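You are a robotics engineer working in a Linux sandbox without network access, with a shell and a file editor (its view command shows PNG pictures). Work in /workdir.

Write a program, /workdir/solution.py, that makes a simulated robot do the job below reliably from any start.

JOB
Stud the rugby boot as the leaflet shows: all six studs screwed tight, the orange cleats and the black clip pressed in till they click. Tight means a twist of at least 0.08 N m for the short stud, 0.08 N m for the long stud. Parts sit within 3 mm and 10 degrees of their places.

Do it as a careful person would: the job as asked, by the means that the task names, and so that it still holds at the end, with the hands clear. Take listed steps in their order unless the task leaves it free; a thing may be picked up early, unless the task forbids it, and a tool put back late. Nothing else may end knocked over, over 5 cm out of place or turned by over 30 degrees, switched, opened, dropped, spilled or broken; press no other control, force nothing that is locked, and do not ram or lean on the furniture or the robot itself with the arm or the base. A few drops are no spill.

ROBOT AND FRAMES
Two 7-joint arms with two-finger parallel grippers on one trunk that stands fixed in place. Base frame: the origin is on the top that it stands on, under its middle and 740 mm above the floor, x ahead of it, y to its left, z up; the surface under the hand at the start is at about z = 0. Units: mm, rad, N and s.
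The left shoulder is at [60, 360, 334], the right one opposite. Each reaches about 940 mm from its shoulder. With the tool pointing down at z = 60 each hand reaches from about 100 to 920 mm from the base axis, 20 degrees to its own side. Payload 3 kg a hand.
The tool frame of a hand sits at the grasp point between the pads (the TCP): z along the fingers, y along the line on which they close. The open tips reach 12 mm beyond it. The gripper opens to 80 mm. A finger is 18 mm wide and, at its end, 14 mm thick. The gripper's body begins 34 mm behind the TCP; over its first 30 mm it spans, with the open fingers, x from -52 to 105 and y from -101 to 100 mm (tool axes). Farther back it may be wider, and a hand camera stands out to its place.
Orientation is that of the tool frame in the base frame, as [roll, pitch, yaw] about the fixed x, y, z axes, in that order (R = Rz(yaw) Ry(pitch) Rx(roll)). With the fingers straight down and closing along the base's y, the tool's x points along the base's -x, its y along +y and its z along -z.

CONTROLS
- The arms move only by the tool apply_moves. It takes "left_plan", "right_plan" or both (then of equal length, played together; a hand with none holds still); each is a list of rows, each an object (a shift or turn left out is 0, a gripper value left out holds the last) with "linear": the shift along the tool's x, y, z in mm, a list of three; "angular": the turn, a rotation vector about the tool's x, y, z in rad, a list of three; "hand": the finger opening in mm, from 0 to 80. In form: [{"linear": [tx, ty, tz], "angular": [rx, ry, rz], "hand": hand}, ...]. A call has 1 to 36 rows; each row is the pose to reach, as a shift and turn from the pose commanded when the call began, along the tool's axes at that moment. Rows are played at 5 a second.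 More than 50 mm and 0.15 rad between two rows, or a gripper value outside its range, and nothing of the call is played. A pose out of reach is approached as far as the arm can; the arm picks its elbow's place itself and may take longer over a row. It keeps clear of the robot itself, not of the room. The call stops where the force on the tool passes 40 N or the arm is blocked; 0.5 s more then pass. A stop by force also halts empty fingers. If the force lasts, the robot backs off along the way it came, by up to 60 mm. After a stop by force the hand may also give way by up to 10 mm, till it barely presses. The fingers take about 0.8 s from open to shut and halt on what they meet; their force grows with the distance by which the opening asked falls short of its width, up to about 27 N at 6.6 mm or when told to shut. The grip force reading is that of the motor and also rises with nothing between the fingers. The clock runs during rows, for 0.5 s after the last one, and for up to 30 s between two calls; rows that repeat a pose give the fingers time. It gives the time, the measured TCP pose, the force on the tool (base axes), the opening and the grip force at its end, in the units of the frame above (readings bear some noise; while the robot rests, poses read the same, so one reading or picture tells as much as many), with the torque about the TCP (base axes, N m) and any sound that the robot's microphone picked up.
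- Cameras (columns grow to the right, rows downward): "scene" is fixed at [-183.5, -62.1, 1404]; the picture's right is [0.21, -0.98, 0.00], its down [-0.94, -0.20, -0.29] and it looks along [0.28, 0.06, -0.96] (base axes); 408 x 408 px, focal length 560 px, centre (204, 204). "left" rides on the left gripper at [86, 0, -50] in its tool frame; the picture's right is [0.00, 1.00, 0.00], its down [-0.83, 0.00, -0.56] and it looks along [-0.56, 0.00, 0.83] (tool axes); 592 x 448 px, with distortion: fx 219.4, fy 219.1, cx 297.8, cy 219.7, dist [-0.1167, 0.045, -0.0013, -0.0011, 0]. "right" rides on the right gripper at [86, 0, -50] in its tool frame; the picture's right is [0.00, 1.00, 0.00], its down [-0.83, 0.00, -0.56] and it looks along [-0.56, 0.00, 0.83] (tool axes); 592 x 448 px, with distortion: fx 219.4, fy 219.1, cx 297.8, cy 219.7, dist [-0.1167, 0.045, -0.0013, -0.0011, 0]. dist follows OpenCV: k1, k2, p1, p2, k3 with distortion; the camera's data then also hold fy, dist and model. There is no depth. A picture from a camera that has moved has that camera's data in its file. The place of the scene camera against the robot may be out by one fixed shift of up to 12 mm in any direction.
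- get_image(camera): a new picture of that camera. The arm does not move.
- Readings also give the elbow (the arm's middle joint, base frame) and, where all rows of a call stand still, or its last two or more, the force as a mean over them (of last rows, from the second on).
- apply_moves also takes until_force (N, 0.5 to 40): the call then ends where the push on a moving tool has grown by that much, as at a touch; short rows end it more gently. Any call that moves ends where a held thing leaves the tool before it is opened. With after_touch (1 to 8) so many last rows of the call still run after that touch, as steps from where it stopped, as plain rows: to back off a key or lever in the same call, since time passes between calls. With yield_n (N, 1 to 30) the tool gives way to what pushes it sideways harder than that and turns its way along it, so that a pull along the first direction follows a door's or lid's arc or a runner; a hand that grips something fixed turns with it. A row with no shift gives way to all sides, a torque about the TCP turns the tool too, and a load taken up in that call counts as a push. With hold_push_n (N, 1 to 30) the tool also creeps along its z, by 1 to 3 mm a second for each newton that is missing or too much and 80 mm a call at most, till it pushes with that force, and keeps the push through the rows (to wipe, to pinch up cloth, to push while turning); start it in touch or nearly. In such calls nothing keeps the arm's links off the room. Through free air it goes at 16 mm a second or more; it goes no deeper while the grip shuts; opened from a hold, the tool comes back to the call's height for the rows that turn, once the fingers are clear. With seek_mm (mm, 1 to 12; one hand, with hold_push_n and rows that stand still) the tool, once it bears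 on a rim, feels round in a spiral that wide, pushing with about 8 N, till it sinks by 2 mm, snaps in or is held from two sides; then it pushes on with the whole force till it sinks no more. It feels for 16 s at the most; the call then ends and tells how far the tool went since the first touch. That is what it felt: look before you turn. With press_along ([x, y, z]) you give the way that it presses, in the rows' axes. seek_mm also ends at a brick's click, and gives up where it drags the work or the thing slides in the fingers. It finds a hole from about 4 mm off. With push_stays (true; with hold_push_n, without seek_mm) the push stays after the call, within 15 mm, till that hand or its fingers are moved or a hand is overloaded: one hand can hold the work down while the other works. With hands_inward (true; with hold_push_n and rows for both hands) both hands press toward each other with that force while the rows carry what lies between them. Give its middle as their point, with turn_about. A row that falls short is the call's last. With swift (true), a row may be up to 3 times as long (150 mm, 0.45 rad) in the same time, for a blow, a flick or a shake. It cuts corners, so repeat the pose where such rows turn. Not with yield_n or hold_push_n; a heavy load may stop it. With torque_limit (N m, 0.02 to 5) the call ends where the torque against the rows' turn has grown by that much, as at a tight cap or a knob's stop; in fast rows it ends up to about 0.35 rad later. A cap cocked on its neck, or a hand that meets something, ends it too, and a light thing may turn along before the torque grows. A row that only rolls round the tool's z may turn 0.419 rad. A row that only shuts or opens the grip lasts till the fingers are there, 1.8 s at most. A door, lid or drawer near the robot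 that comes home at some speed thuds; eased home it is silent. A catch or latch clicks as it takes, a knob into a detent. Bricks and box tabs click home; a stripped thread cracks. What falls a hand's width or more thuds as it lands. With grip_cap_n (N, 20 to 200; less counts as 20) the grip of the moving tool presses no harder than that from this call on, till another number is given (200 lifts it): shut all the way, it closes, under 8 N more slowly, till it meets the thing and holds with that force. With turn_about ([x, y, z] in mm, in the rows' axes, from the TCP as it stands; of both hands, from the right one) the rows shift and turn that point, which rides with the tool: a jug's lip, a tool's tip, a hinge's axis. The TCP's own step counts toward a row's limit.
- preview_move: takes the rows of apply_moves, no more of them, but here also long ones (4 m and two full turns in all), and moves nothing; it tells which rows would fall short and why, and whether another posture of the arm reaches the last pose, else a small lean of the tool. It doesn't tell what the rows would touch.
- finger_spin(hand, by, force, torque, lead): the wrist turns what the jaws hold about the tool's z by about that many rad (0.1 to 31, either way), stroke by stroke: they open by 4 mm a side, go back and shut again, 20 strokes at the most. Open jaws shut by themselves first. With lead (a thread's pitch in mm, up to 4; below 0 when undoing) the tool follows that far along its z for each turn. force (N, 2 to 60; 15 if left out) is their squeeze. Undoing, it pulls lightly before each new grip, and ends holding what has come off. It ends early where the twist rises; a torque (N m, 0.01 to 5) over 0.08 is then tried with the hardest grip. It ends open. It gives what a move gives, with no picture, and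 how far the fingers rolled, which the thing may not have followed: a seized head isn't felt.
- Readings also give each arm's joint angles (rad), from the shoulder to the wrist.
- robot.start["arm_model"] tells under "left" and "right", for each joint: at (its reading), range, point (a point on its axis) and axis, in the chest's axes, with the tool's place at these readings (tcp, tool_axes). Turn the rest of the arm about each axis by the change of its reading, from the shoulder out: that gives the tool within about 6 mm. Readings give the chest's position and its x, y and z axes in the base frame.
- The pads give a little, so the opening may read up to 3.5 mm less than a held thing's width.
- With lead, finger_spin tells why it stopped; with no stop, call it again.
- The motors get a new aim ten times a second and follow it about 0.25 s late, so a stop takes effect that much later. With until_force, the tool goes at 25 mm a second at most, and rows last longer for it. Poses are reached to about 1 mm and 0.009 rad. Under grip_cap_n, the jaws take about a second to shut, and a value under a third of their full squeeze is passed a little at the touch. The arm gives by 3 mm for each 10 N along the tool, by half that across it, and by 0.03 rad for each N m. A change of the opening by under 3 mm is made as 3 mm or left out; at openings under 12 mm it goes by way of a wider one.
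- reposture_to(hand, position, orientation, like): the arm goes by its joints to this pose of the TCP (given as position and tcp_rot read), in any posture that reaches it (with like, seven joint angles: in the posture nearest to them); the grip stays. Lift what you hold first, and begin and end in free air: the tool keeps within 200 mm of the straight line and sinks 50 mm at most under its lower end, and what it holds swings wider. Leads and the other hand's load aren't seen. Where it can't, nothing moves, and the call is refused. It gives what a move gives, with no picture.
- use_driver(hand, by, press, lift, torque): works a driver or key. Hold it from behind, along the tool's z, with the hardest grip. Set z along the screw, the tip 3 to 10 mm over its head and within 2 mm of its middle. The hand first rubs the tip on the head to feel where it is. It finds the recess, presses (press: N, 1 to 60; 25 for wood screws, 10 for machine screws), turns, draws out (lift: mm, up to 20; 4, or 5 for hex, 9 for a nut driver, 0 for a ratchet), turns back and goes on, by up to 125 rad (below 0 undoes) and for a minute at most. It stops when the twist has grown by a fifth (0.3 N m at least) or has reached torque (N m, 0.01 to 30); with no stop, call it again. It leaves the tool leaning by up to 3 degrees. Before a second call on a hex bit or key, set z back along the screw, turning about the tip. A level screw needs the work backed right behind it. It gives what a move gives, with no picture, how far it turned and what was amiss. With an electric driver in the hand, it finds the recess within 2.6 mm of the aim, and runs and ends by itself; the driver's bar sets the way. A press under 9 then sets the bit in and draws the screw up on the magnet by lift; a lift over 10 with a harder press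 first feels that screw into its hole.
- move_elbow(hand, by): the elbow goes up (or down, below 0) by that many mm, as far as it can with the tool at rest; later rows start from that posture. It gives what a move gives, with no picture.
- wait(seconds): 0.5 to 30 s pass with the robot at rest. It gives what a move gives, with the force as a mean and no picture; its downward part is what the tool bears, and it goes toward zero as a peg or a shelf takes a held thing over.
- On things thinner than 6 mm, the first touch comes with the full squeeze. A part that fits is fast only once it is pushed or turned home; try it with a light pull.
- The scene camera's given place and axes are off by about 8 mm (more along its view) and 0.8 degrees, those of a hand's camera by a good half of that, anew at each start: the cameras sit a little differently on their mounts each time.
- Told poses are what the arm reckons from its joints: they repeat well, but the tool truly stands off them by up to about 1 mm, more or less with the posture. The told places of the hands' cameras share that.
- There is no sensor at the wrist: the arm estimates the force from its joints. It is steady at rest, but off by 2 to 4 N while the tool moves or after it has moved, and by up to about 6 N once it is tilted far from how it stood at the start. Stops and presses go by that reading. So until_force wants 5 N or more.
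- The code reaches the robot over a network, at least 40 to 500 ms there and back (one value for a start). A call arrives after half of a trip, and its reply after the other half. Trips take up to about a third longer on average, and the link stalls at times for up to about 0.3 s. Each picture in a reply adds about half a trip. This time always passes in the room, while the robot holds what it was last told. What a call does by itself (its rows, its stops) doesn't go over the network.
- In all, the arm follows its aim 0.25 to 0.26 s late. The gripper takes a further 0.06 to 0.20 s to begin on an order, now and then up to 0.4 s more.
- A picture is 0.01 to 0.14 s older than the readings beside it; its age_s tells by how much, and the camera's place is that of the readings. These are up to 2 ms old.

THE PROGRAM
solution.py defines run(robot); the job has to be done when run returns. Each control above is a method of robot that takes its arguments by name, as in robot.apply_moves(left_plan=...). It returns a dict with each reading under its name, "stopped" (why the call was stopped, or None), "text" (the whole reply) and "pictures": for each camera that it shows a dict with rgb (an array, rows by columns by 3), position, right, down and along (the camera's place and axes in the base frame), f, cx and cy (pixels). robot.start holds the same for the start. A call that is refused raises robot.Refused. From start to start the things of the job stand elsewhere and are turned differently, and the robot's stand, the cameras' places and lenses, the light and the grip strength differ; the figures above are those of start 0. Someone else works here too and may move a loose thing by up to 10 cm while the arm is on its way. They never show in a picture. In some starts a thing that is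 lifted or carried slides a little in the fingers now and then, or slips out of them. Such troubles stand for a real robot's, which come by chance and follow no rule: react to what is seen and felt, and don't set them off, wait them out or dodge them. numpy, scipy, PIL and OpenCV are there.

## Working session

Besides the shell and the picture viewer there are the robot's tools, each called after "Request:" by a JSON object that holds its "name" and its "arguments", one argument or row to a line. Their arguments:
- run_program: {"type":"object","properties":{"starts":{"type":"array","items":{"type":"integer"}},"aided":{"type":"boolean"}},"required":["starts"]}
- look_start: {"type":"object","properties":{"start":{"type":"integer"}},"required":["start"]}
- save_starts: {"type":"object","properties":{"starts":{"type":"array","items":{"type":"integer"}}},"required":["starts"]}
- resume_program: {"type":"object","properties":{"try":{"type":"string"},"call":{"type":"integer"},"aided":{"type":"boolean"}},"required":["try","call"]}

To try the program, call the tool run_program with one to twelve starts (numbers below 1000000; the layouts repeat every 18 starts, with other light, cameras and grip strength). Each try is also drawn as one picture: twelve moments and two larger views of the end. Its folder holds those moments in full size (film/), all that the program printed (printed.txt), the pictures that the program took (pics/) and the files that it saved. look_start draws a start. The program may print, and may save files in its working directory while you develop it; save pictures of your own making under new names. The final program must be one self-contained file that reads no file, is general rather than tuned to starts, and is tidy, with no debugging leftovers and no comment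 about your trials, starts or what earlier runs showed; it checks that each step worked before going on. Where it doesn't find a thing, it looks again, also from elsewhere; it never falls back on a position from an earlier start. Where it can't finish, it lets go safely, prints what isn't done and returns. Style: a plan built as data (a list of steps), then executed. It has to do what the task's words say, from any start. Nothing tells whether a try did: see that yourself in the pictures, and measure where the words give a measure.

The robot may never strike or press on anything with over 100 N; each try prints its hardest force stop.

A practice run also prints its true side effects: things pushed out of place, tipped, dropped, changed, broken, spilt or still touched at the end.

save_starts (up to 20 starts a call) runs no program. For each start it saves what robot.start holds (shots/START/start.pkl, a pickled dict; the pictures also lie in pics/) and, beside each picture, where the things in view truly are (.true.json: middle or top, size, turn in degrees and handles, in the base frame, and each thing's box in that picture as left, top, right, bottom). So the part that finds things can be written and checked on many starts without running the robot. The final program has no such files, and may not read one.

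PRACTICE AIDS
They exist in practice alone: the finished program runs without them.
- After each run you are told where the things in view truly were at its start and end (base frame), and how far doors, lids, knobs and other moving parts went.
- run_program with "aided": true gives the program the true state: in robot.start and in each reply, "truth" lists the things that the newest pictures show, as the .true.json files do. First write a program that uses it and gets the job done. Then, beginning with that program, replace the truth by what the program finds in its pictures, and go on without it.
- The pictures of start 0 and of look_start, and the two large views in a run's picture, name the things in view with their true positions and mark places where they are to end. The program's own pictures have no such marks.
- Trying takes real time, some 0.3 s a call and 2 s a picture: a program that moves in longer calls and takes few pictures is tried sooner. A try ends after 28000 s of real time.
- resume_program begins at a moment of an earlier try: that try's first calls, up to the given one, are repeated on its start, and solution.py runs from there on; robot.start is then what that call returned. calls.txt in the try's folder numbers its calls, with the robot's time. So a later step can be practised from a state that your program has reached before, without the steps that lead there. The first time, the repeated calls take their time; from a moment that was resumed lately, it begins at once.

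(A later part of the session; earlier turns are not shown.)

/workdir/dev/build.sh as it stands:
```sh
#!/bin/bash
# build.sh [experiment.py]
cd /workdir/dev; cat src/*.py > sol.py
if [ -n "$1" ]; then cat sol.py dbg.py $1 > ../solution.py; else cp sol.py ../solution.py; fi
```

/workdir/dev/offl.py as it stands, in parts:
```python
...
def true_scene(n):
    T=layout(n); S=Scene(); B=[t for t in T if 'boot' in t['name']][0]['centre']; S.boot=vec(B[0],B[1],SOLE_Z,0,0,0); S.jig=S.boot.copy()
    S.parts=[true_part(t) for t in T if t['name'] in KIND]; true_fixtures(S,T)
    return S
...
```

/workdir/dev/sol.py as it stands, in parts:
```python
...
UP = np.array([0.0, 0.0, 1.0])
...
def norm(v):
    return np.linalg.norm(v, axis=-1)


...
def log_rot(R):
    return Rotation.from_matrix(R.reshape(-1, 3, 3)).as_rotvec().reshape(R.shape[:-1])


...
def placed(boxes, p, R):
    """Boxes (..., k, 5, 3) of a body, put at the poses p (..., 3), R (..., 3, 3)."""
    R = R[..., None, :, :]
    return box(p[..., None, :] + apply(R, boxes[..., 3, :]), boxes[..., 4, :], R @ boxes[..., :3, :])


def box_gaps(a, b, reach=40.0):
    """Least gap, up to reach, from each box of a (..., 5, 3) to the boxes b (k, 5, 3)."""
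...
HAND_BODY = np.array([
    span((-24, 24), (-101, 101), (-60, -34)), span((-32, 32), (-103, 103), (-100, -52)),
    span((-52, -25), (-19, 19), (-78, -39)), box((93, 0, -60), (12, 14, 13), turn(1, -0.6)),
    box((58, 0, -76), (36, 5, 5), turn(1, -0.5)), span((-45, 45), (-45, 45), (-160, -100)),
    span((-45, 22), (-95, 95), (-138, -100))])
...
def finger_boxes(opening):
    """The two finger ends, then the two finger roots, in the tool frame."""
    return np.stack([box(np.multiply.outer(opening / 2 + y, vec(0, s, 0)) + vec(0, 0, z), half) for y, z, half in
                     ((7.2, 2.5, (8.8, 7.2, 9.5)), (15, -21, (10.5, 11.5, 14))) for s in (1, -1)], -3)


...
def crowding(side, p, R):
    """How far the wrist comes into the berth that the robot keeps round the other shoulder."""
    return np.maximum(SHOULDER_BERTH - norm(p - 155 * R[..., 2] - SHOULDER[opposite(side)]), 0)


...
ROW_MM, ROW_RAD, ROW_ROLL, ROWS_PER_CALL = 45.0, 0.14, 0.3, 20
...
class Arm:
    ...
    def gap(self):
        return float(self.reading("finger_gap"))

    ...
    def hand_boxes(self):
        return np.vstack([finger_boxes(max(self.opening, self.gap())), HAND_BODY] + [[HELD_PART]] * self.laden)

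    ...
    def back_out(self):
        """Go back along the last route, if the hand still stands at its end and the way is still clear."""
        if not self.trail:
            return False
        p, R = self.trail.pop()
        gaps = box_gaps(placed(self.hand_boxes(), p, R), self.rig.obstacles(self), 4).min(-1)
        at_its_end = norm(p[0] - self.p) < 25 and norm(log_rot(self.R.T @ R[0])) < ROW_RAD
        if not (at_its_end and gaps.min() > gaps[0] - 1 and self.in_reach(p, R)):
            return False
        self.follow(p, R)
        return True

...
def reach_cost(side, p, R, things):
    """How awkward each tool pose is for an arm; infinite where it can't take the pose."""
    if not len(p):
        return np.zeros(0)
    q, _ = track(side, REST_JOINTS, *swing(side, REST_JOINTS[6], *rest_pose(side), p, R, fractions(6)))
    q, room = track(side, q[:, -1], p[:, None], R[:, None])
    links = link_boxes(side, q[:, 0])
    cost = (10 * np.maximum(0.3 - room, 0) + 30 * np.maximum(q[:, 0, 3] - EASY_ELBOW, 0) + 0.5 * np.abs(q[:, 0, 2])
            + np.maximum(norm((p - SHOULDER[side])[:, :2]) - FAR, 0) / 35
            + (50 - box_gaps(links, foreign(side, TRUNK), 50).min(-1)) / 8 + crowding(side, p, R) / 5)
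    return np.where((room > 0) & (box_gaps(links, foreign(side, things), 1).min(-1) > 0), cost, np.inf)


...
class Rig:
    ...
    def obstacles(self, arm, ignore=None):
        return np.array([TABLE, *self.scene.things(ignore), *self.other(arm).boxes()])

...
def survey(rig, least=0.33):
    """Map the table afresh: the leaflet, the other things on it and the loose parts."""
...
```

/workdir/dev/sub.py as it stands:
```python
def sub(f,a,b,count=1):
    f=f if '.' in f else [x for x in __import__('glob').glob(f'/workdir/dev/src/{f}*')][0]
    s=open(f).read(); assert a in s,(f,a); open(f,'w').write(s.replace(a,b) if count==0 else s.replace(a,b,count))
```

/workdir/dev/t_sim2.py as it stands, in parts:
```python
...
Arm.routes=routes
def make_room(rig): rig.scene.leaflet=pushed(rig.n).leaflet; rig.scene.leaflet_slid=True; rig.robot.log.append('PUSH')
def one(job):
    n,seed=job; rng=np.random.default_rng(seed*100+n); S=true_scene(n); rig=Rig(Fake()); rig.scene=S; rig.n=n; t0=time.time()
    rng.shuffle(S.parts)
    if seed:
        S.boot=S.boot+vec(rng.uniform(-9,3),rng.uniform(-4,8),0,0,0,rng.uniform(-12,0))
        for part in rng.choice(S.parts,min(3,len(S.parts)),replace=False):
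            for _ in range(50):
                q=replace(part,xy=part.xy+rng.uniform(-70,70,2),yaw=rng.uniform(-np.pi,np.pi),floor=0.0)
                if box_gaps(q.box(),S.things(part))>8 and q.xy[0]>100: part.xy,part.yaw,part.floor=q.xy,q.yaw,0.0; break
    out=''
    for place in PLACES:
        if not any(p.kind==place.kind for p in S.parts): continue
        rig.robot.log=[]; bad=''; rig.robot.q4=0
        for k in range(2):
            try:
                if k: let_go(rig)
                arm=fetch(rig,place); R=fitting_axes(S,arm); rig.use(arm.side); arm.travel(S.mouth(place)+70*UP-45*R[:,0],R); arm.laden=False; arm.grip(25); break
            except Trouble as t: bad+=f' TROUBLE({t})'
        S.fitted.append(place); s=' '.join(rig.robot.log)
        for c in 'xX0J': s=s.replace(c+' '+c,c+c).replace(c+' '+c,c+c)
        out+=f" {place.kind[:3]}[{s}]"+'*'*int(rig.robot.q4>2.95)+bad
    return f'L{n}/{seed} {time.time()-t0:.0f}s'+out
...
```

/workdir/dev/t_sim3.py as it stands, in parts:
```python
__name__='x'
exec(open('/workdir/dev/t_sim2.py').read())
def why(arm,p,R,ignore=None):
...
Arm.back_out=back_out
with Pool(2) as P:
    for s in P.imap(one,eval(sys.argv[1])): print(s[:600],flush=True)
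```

```bash
cd /workdir/dev; export OMP_NUM_THREADS=1; sed -i "s/^with Pool(2) as P:/__name__='__main__'\ndef two(j): return one(j)\nwith Pool(2) as P:/; s/P.imap(one,/P.imap(two,/" t_sim3.py; time python3 t_sim3.py "[(0,0),(15,0),(7,0),(15,1)]"
```

```text
  back_out False right at [151. 163.  55.] pi -0.00 hd -80 q [ 1.   0.5  0.3  2.3 -0.4  0.4 -0.1] crowd0 5 margin 8 n 54 uncrowded 2 of them: room 2 easy 2 hand 0 links 2 best 23 all 32 crowd 25 | off 6 0.00 gaps 4.0 -0.2 crowd 20 from [235. 175. 147.] n 7
  back_out True left at [324. 325.  56.] pi 0.07 hd 5 q [ 1.6 -0.4 -1.9  3.  -1.6  0.3 -1.8] crowd0 0 margin 8 n 114 uncrowded 114 of them: room 2 easy 2 hand 0 links 2 best 40 all 0 crowd 99 | off 0 0.00 gaps 4.0 4.0 crowd 0 from [ 142. -137.   55.] n 5
  back_out True left at [ 142. -137.   55.] pi 0.07 hd -175 q [ 1.7  0.4 -0.3  2.3  0.5  0.4  1.1] crowd0 0 margin 8 n 114 uncrowded 46 of them: room 46 easy 42 hand 36 links 0 best -7 all 0 crowd 99 | off 0 0.00 gaps 4.0 4.0 crowd 10 from [ 220. -171.  147.] n 4
  back_out False right at [102.  50.  58.] pi 0.70 hd -98 q [ 0.7  0.7  0.7  2.1 -0.4  1.3  0.3] crowd0 0 margin 2 n 50 uncrowded 2 of them: room 2 easy 2 hand 0 links 2 best 34 all 12 crowd 35 | off 0 0.00 gaps 2.0 0.5 crowd 20 from [ 430. -475.  340.] n 1
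L0/0 120s lon[r2 r2F] lon[r6 r2F] sho[l10a r2F] sho[000000000000000 X 00 l12a 00 r6 PUSH l4 0 r3F]* sho[r3 r2F] sho[l4 r2F] cle[r9a XXXXXX b XXXX 0 XXXXXXXX JJJJ l2F] cle[r7 r2F] cle[l7 r2F]* cle[l4 r2F] cli[l9 l3F]
L15/0 113s lon[00 l11a J r3 0 r2F] lon[r18a l2F] sho[r3 r2F] sho[XXXXXXX r7 r5 r2F XXXXXXXX b XXXXXXXXXXXXXXXX JJJJJ] sho[r5 XXXXXXXX r3 r2F] sho[r14a r2F] cle[l3 0 B 0 B r2F]* cle[l2F] cle[l6 l2F] cle[l10a 00 l6 r2F] cli[PUSH l10 r3F]
  back_out False left at [ 199. -111.   87.] pi -0.00 hd 90 q [-0.8 -0.6  2.1  2.4  0.9  0.6 -0.9] crowd0 0 margin 8 n 62 uncrowded 50 of them: room 50 easy 49 hand 50 links 0 best -14 all 0 crowd 99 | off 0 0.00 gaps 4.0 4.0 crowd 0 from [201. -21.  59.] n 4
  back_out False right at [151. 163.  55.] pi -0.00 hd -80 q [ 1.   0.5  0.3  2.3 -0.4  0.4 -0.1] crowd0 5 margin 8 n 54 uncrowded 2 of them: room 2 easy 2 hand 0 links 2 best 23 all 32 crowd 25 | off 6 0.00 gaps 4.0 0.5 crowd 20 from [235. 175. 147.] n 7
  back_out False left at [140. -82.  55.] pi -0.00 hd 176 q [ 0.5  0.5  0.7  2.5 -0.8  0.4  1.9] crowd0 0 margin 8 n 48 uncrowded 40 of them: room 33 easy 27 hand 24 links 3 best 21 all 3 crowd 25 | off 0 0.00 gaps 4.0 2.5 crowd 0 from [430. 475. 340.] n 1
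  back_out False right at [291. 206.  67.] pi 0.97 hd 6 q [ 1.   0.7  0.4  2.  -1.7  1.1 -0.6] crowd0 0 margin -4 n 2 uncrowded 2 of them: room 2 easy 2 hand 0 links 2 best 16 all 0 crowd 99 | off 0 0.00 gaps -3.8 -10.8 crowd 25 from [231. 158.  98.] n 4
  back_out False left at [140. -82. 115.] pi -0.00 hd 176 q [ 0.3  0.3  1.   2.5 -0.5  0.5  1.7] crowd0 0 margin 8 n 46 uncrowded 40 of them: room 40 easy 34 hand 34 links 3 best 24 all 1 crowd 25 | 
L7/0 92s lon[l6 00 x b 0000 JJJ l2F] lon[r6 l2F] sho[l6 l2F] sho[PUSH l4F] sho[l5 l2F] sho[0 X 0 r8 l2F] cle[r24a 00 b XX 0 XXX JJJJ l2F] cle[l2F] cle[l2F] cle[r11 r2F] cli[l2F]multiprocessing.pool.RemoteTraceback: 
"""
Traceback (most recent call last):
  File "/workdir/dev/t_sim3.py", line 22, in two
    def two(j): return one(j)
                       ~~~^^^
  File "<string>", line 67, in one
  File "<string>", line 1575, in fetch
  File "<string>", line 1361, in choose
  File "<string>", line 1343, in survey
  File "<string>", line 1312, in sweep
  File "<string>", line 1301, in look_from
  File "<string>", line 1263, in look
AttributeError: 'Fake' object has no attribute 'get_image'
"""

The above exception was the direct cause of the following exception:

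Traceback (most recent call last):
  File "/workdir/dev/t_sim3.py", line 24, in <module>
    for s in P.imap(two,eval(sys.argv[1])): print(s[:600],flush=True)
             ~~~~~~^^^^^^^^^^^^^^^^^^^^^^^
AttributeError: 'Fake' object has no attribute 'get_image'

real	3m27.162s
user	6m29.916s
sys	0m15.301s
```

```bash
cd /workdir/dev; export OMP_NUM_THREADS=1; python3 - <<'E'
from sub import sub
sub('30','''        gaps = box_gaps(placed(self.hand_boxes(), p, R), self.rig.obstacles(self), 4).min(-1)
        at_its_end = norm(p[0] - self.p) < 25 and norm(log_rot(self.R.T @ R[0])) < ROW_RAD
''','''        hand = np.vstack([finger_boxes(self.gap()), HAND_BODY])
        gaps = box_gaps(placed(hand, p, R), self.rig.obstacles(self), 1).min(-1)
        at_its_end = norm(p[0] - self.p) < 25 and norm(log_rot(self.R.T @ R[0])) < ROW_RAD
''')
sub('65',"+ crowding(side, p, R) / 5)","+ crowding(side, p + 80 * UP, R) / 6)")
sub('t_sim2.py',"def make_room(rig):","def survey(rig,least=0): rig.scene.parts=[p for p in true_scene(rig.n).parts if p.kind==rig.kind]; rig.robot.log.append('SURVEY')\ndef make_room(rig):")
sub('t_sim2.py',"rig.robot.log=[]; bad=''","rig.kind=place.kind; rig.robot.log=[]; bad=''")
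E
./build.sh; time python3 t_sim3.py "[(0,0),(15,0),(7,0),(15,1),(8,0),(0,2)]"
```

```text
  back_out True left at [324. 325.  56.] pi 0.07 hd 5 q [ 1.6 -0.4 -1.9  3.  -1.6  0.3 -1.8] crowd0 0 margin 8 n 114 uncrowded 114 of them: room 2 easy 2 hand 0 links 2 best 40 all 0 crowd 99 | off 0 0.00 gaps 4.0 4.0 crowd 0 from [ 142. -137.   55.] n 5
  back_out True left at [ 142. -137.   55.] pi 0.07 hd -175 q [ 1.7  0.4 -0.3  2.3  0.5  0.4  1.1] crowd0 0 margin 8 n 114 uncrowded 46 of them: room 46 easy 42 hand 36 links 0 best -7 all 0 crowd 99 | off 0 0.00 gaps 4.0 4.0 crowd 10 from [ 220. -171.  147.] n 4
  back_out False left at [ 199. -111.   87.] pi -0.00 hd 90 q [-0.8 -0.6  2.1  2.4  0.9  0.6 -0.9] crowd0 0 margin 8 n 62 uncrowded 50 of them: room 50 easy 49 hand 50 links 0 best -14 all 0 crowd 99 | off 0 0.00 gaps 4.0 4.0 crowd 0 from [201. -21.  59.] n 4
L0/0 112s lon[r2 r2F] lon[r6 l2F J] sho[r10a r2F] sho[0 x 0000 x 0000000 X l12a 00 r6 PUSH r7 r2F] sho[r3 r3F] sho[l4 r2F] cle[r7a r2F] cle[l7 l3F] cle[r7 0 r2F] cle[l4 r2F] cli[l9 l3F]
L15/0 93s lon[00 l11a J r3 0 r2F] lon[r18a l2F] sho[r3 r2F] sho[XXXXXXXX r14a r2 r2F] sho[xxxxx r7 r3 r2F] sho[r14a r2F] cle[l3 0 B 0 B r2F]* cle[l2F] cle[l6 l2F] cle[l10a 00 l6 r2F] cli[PUSH l10 r3F]
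  back_out True right at [291. 206.  67.] pi 0.97 hd 6 q [ 1.   0.7  0.4  2.  -1.7  1.1 -0.6] crowd0 0 margin -4 n 2 uncrowded 2 of them: room 2 easy 2 hand 0 links 2 best 16 all 0 crowd 99 | off 0 0.00 gaps -3.8 -10.8 crowd 25 from [231. 158.  98.] n 4
L7/0 114s lon[l6 00 x b 0000 JJJJJ l2F] lon[r6 l2F] sho[l6 l2F] sho[PUSH l4F] sho[l5 l2F] sho[0 X 0 l7 l2F]* cle[r24a 00 B l2F J] cle[l2F] cle[l2F] cle[r11 r2F] cli[l2F]
L15/1 108s lon[l11 l3 l2F] lon[0 x 000 x 00 r23a r3 l2F]* sho[r13a xxxx l2F] sho[r3 r2F] sho[XXXXXXXX r14a l4 l2F] sho[xxxx r6 r3 r2F] cle[r5 r2F] cle[l6 l2F JJ] cle[0 r11a r2F]* cle[l2 r2F] cli[l19 l2F]
  back_out True right at [157. -86.  55.] pi -0.46 hd 170 q [-0.2 -0.6  2.1  3.   0.7  0.1  1.3] crowd0 0 margin 8 n 42 uncrowded 42 of them: room 25 easy 25 hand 22 links 1 best 2 all 0 crowd 99 | off 0 0.00 gaps 4.0 -7.0 crowd 0 from [205. -24. 172.] n 4
L8/0 54s lon[l4 l2F J] lon[r6 r2F] sho[r4 r2F] sho[r7 r3F] sho[r6 l2F] sho[l6 l2F] cle[r5 r2F] cle[l15 l2F] cle[r13a r2F] cle[l4F] cli[r3 l2F]
L0/2 78s lon[r2 r2F] lon[r7 l2F] sho[r12 00 B r3F]* sho[r5 r2F J] sho[l11a r3F]* sho[PUSH l26a r2F] cle[l6 r2F] cle[r7a r2F] cle[l6 r2F]* cle[l4 r2F] cli[00 l18 r2F]
real	4m57.700s
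user	8m47.265s
sys	0m22.646s
```

```bash
cd /workdir/dev; cat log.py | head -80; cat e_full.py; mkdir -p bak/src037; cp src/* bak/src037/; cat log.py e_full.py > e.py; ./build.sh e.py
```

```text
# ---- logging
import inspect as I
def _note(rig,r):
    T=r.get('truth') or []; rig.T=getattr(rig,'T',[]); rig.lastT=T
    for t in T:
        if t['name'] not in KIND: rig.T=[x for x in rig.T if x['name']!=t['name']]+[t]
    return T
_call=Rig.call
def call(s,name,**k):
    r=_call(s,name,**k); s.calls=getattr(s,'calls',0)+1
    side=k.get('hand') or ('left' if 'left_plan' in k else 'right')
    where='>'.join(f.function for f in I.stack(0)[1:6][::-1] if f.function not in('play','call','run','<module>'))
    with open('log.txt','a') as f: print(s.calls,name[:5],where,st(s.arms[side]),s.arms[side].joints(),[e[:100] for e in extra(r)] or '',file=f)
    return r
Rig.call=call
def look(s,arm,tag=None):
    names=[f.function for f in I.stack(0)[1:5] if f.function not in('look_from','<listcomp>')]
    arm.line(arm.p); r=s.robot.get_image(camera=arm.side); s.calls+=1; _note(s,r); dump(s,arm.side,r,tag or names[0])
    v=View(r['pictures'][arm.side],arm); v.r=r; v.n=s.calls; return v
Rig.look=look
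def loose(T): return [true_part(t) for t in T if t['name'] in KIND and t['centre'][2]<40]
def merge(rig,parts):
    for p in parts:
        rig.scene.parts=[q for q in rig.scene.parts if not(q.kind==p.kind and norm(q.xy-p.xy)<8)]+[p]
_ir=Arm.in_reach
def in_reach(s,p,R):
    s.rig.calls=getattr(s.rig,'calls',0)+1; rb=s.rig.robot
    class P:
        def preview_move(_,**k): P.r=rb.preview_move(**k); return P.r
    s.rig.robot=P()
    try: ok=_ir(s,p,R)
    finally: s.rig.robot=rb
    if not ok:
        with open('log.txt','a') as f: print('## preview',s.rig.calls,s.side,p[-1],P.r['text'].replace('\n',' ')[:600],file=f)
    return ok
Arm.in_reach=in_reach
# ---- tracing
def L(*a):
    with open('log.txt','a') as f: print('##',*a,file=f)
def short(p): return f"{p.kind} {p.rest} {p.xy.round(1)} y{np.degrees(wrap(p.yaw)):.0f} f{p.floor:.0f}"
def nearest(rig,p):
    c=[q for q in loose(getattr(rig,'lastT',[])) if q.kind==p.kind]
    if not c: return ''
    q=min(c,key=lambda q:norm(q.xy-p.xy)); return f"true {q.rest} d{(p.xy-q.xy).round(1)} dy{np.degrees(wrap(p.yaw-q.yaw)):.0f}"
_mp=match_part
def match_part(views,scene,guess,reach,rests,yaws):
    r=_mp(views,scene,guess,reach,rests,yaws); L('match',len(views),short(r[0]),f's{r[1]:.2f} l{r[2]:.2f}',nearest(RIG,r[0])); return r
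_sr=sole_rise
def sole_rise(*a):
    r=_sr(*a); L('rise',r); return r
_sb=sight_boot
def sight_boot(v,pose,places):
    r=_sb(v,pose,places); L('boot',r[0],len(r[1]),tshow(v.r) if v.r.get('truth') else ''); return r
_sv=survey
def survey(rig,*a):
    _sv(rig,*a); L('survey',rig.scene.leaflet[0],[(p.kind,p.xy.round()) for p in rig.scene.parts])
_ll=locate_leaflet
def locate_leaflet(*a):
    r=_ll(*a); L('leaflet score',r[1]); return r
_co=carry_out
def carry_out(rig,step):
    global RIG; RIG=rig; rig.calls=getattr(rig,'calls',0); L('STEP',step.name)
    pickle.dump(freeze(rig),open(f'state_{rig.calls:04d}.state','wb'))
    r=_co(rig,step); L('END',step.name,r); TL.append(f"{rig.calls}@{rig.last['time']:.0f}"); return r
def freeze(rig):
    S=rig.scene
    return dict(scene={**vars(S),'parts':[vars(p) for p in S.parts],'fitted':[PLACES.index(p) for p in S.fitted]},aims=rig.aims,turned={PLACES.index(p):v for p,v in rig.turned.items()},sweeps=rig.sweeps,arms={s:{k:v for k,v in vars(a).items() if k!='rig'} for s,a in rig.arms.items()})
def thaw(rig,d):
    s=d['scene']; rig.scene=Scene(**{**s,'parts':[Part(**p) for p in s['parts']],'fitted':[PLACES[k] for k in s['fitted']]}); rig.aims=d['aims']; rig.turned={PLACES[k]:v for k,v in d.get('turned',{}).items()}; rig.sweeps=d['sweeps']
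    for side,a in d['arms'].items(): vars(rig.arms[side]).update(a)
_TI=Trouble.__init__
def _ti(s,m): _TI(s,m); L('TROUBLE',m)
Trouble.__init__=_ti
TL=[]
_run=run
def run(robot):
    try: _run(robot)
    finally: print(*TL)
```

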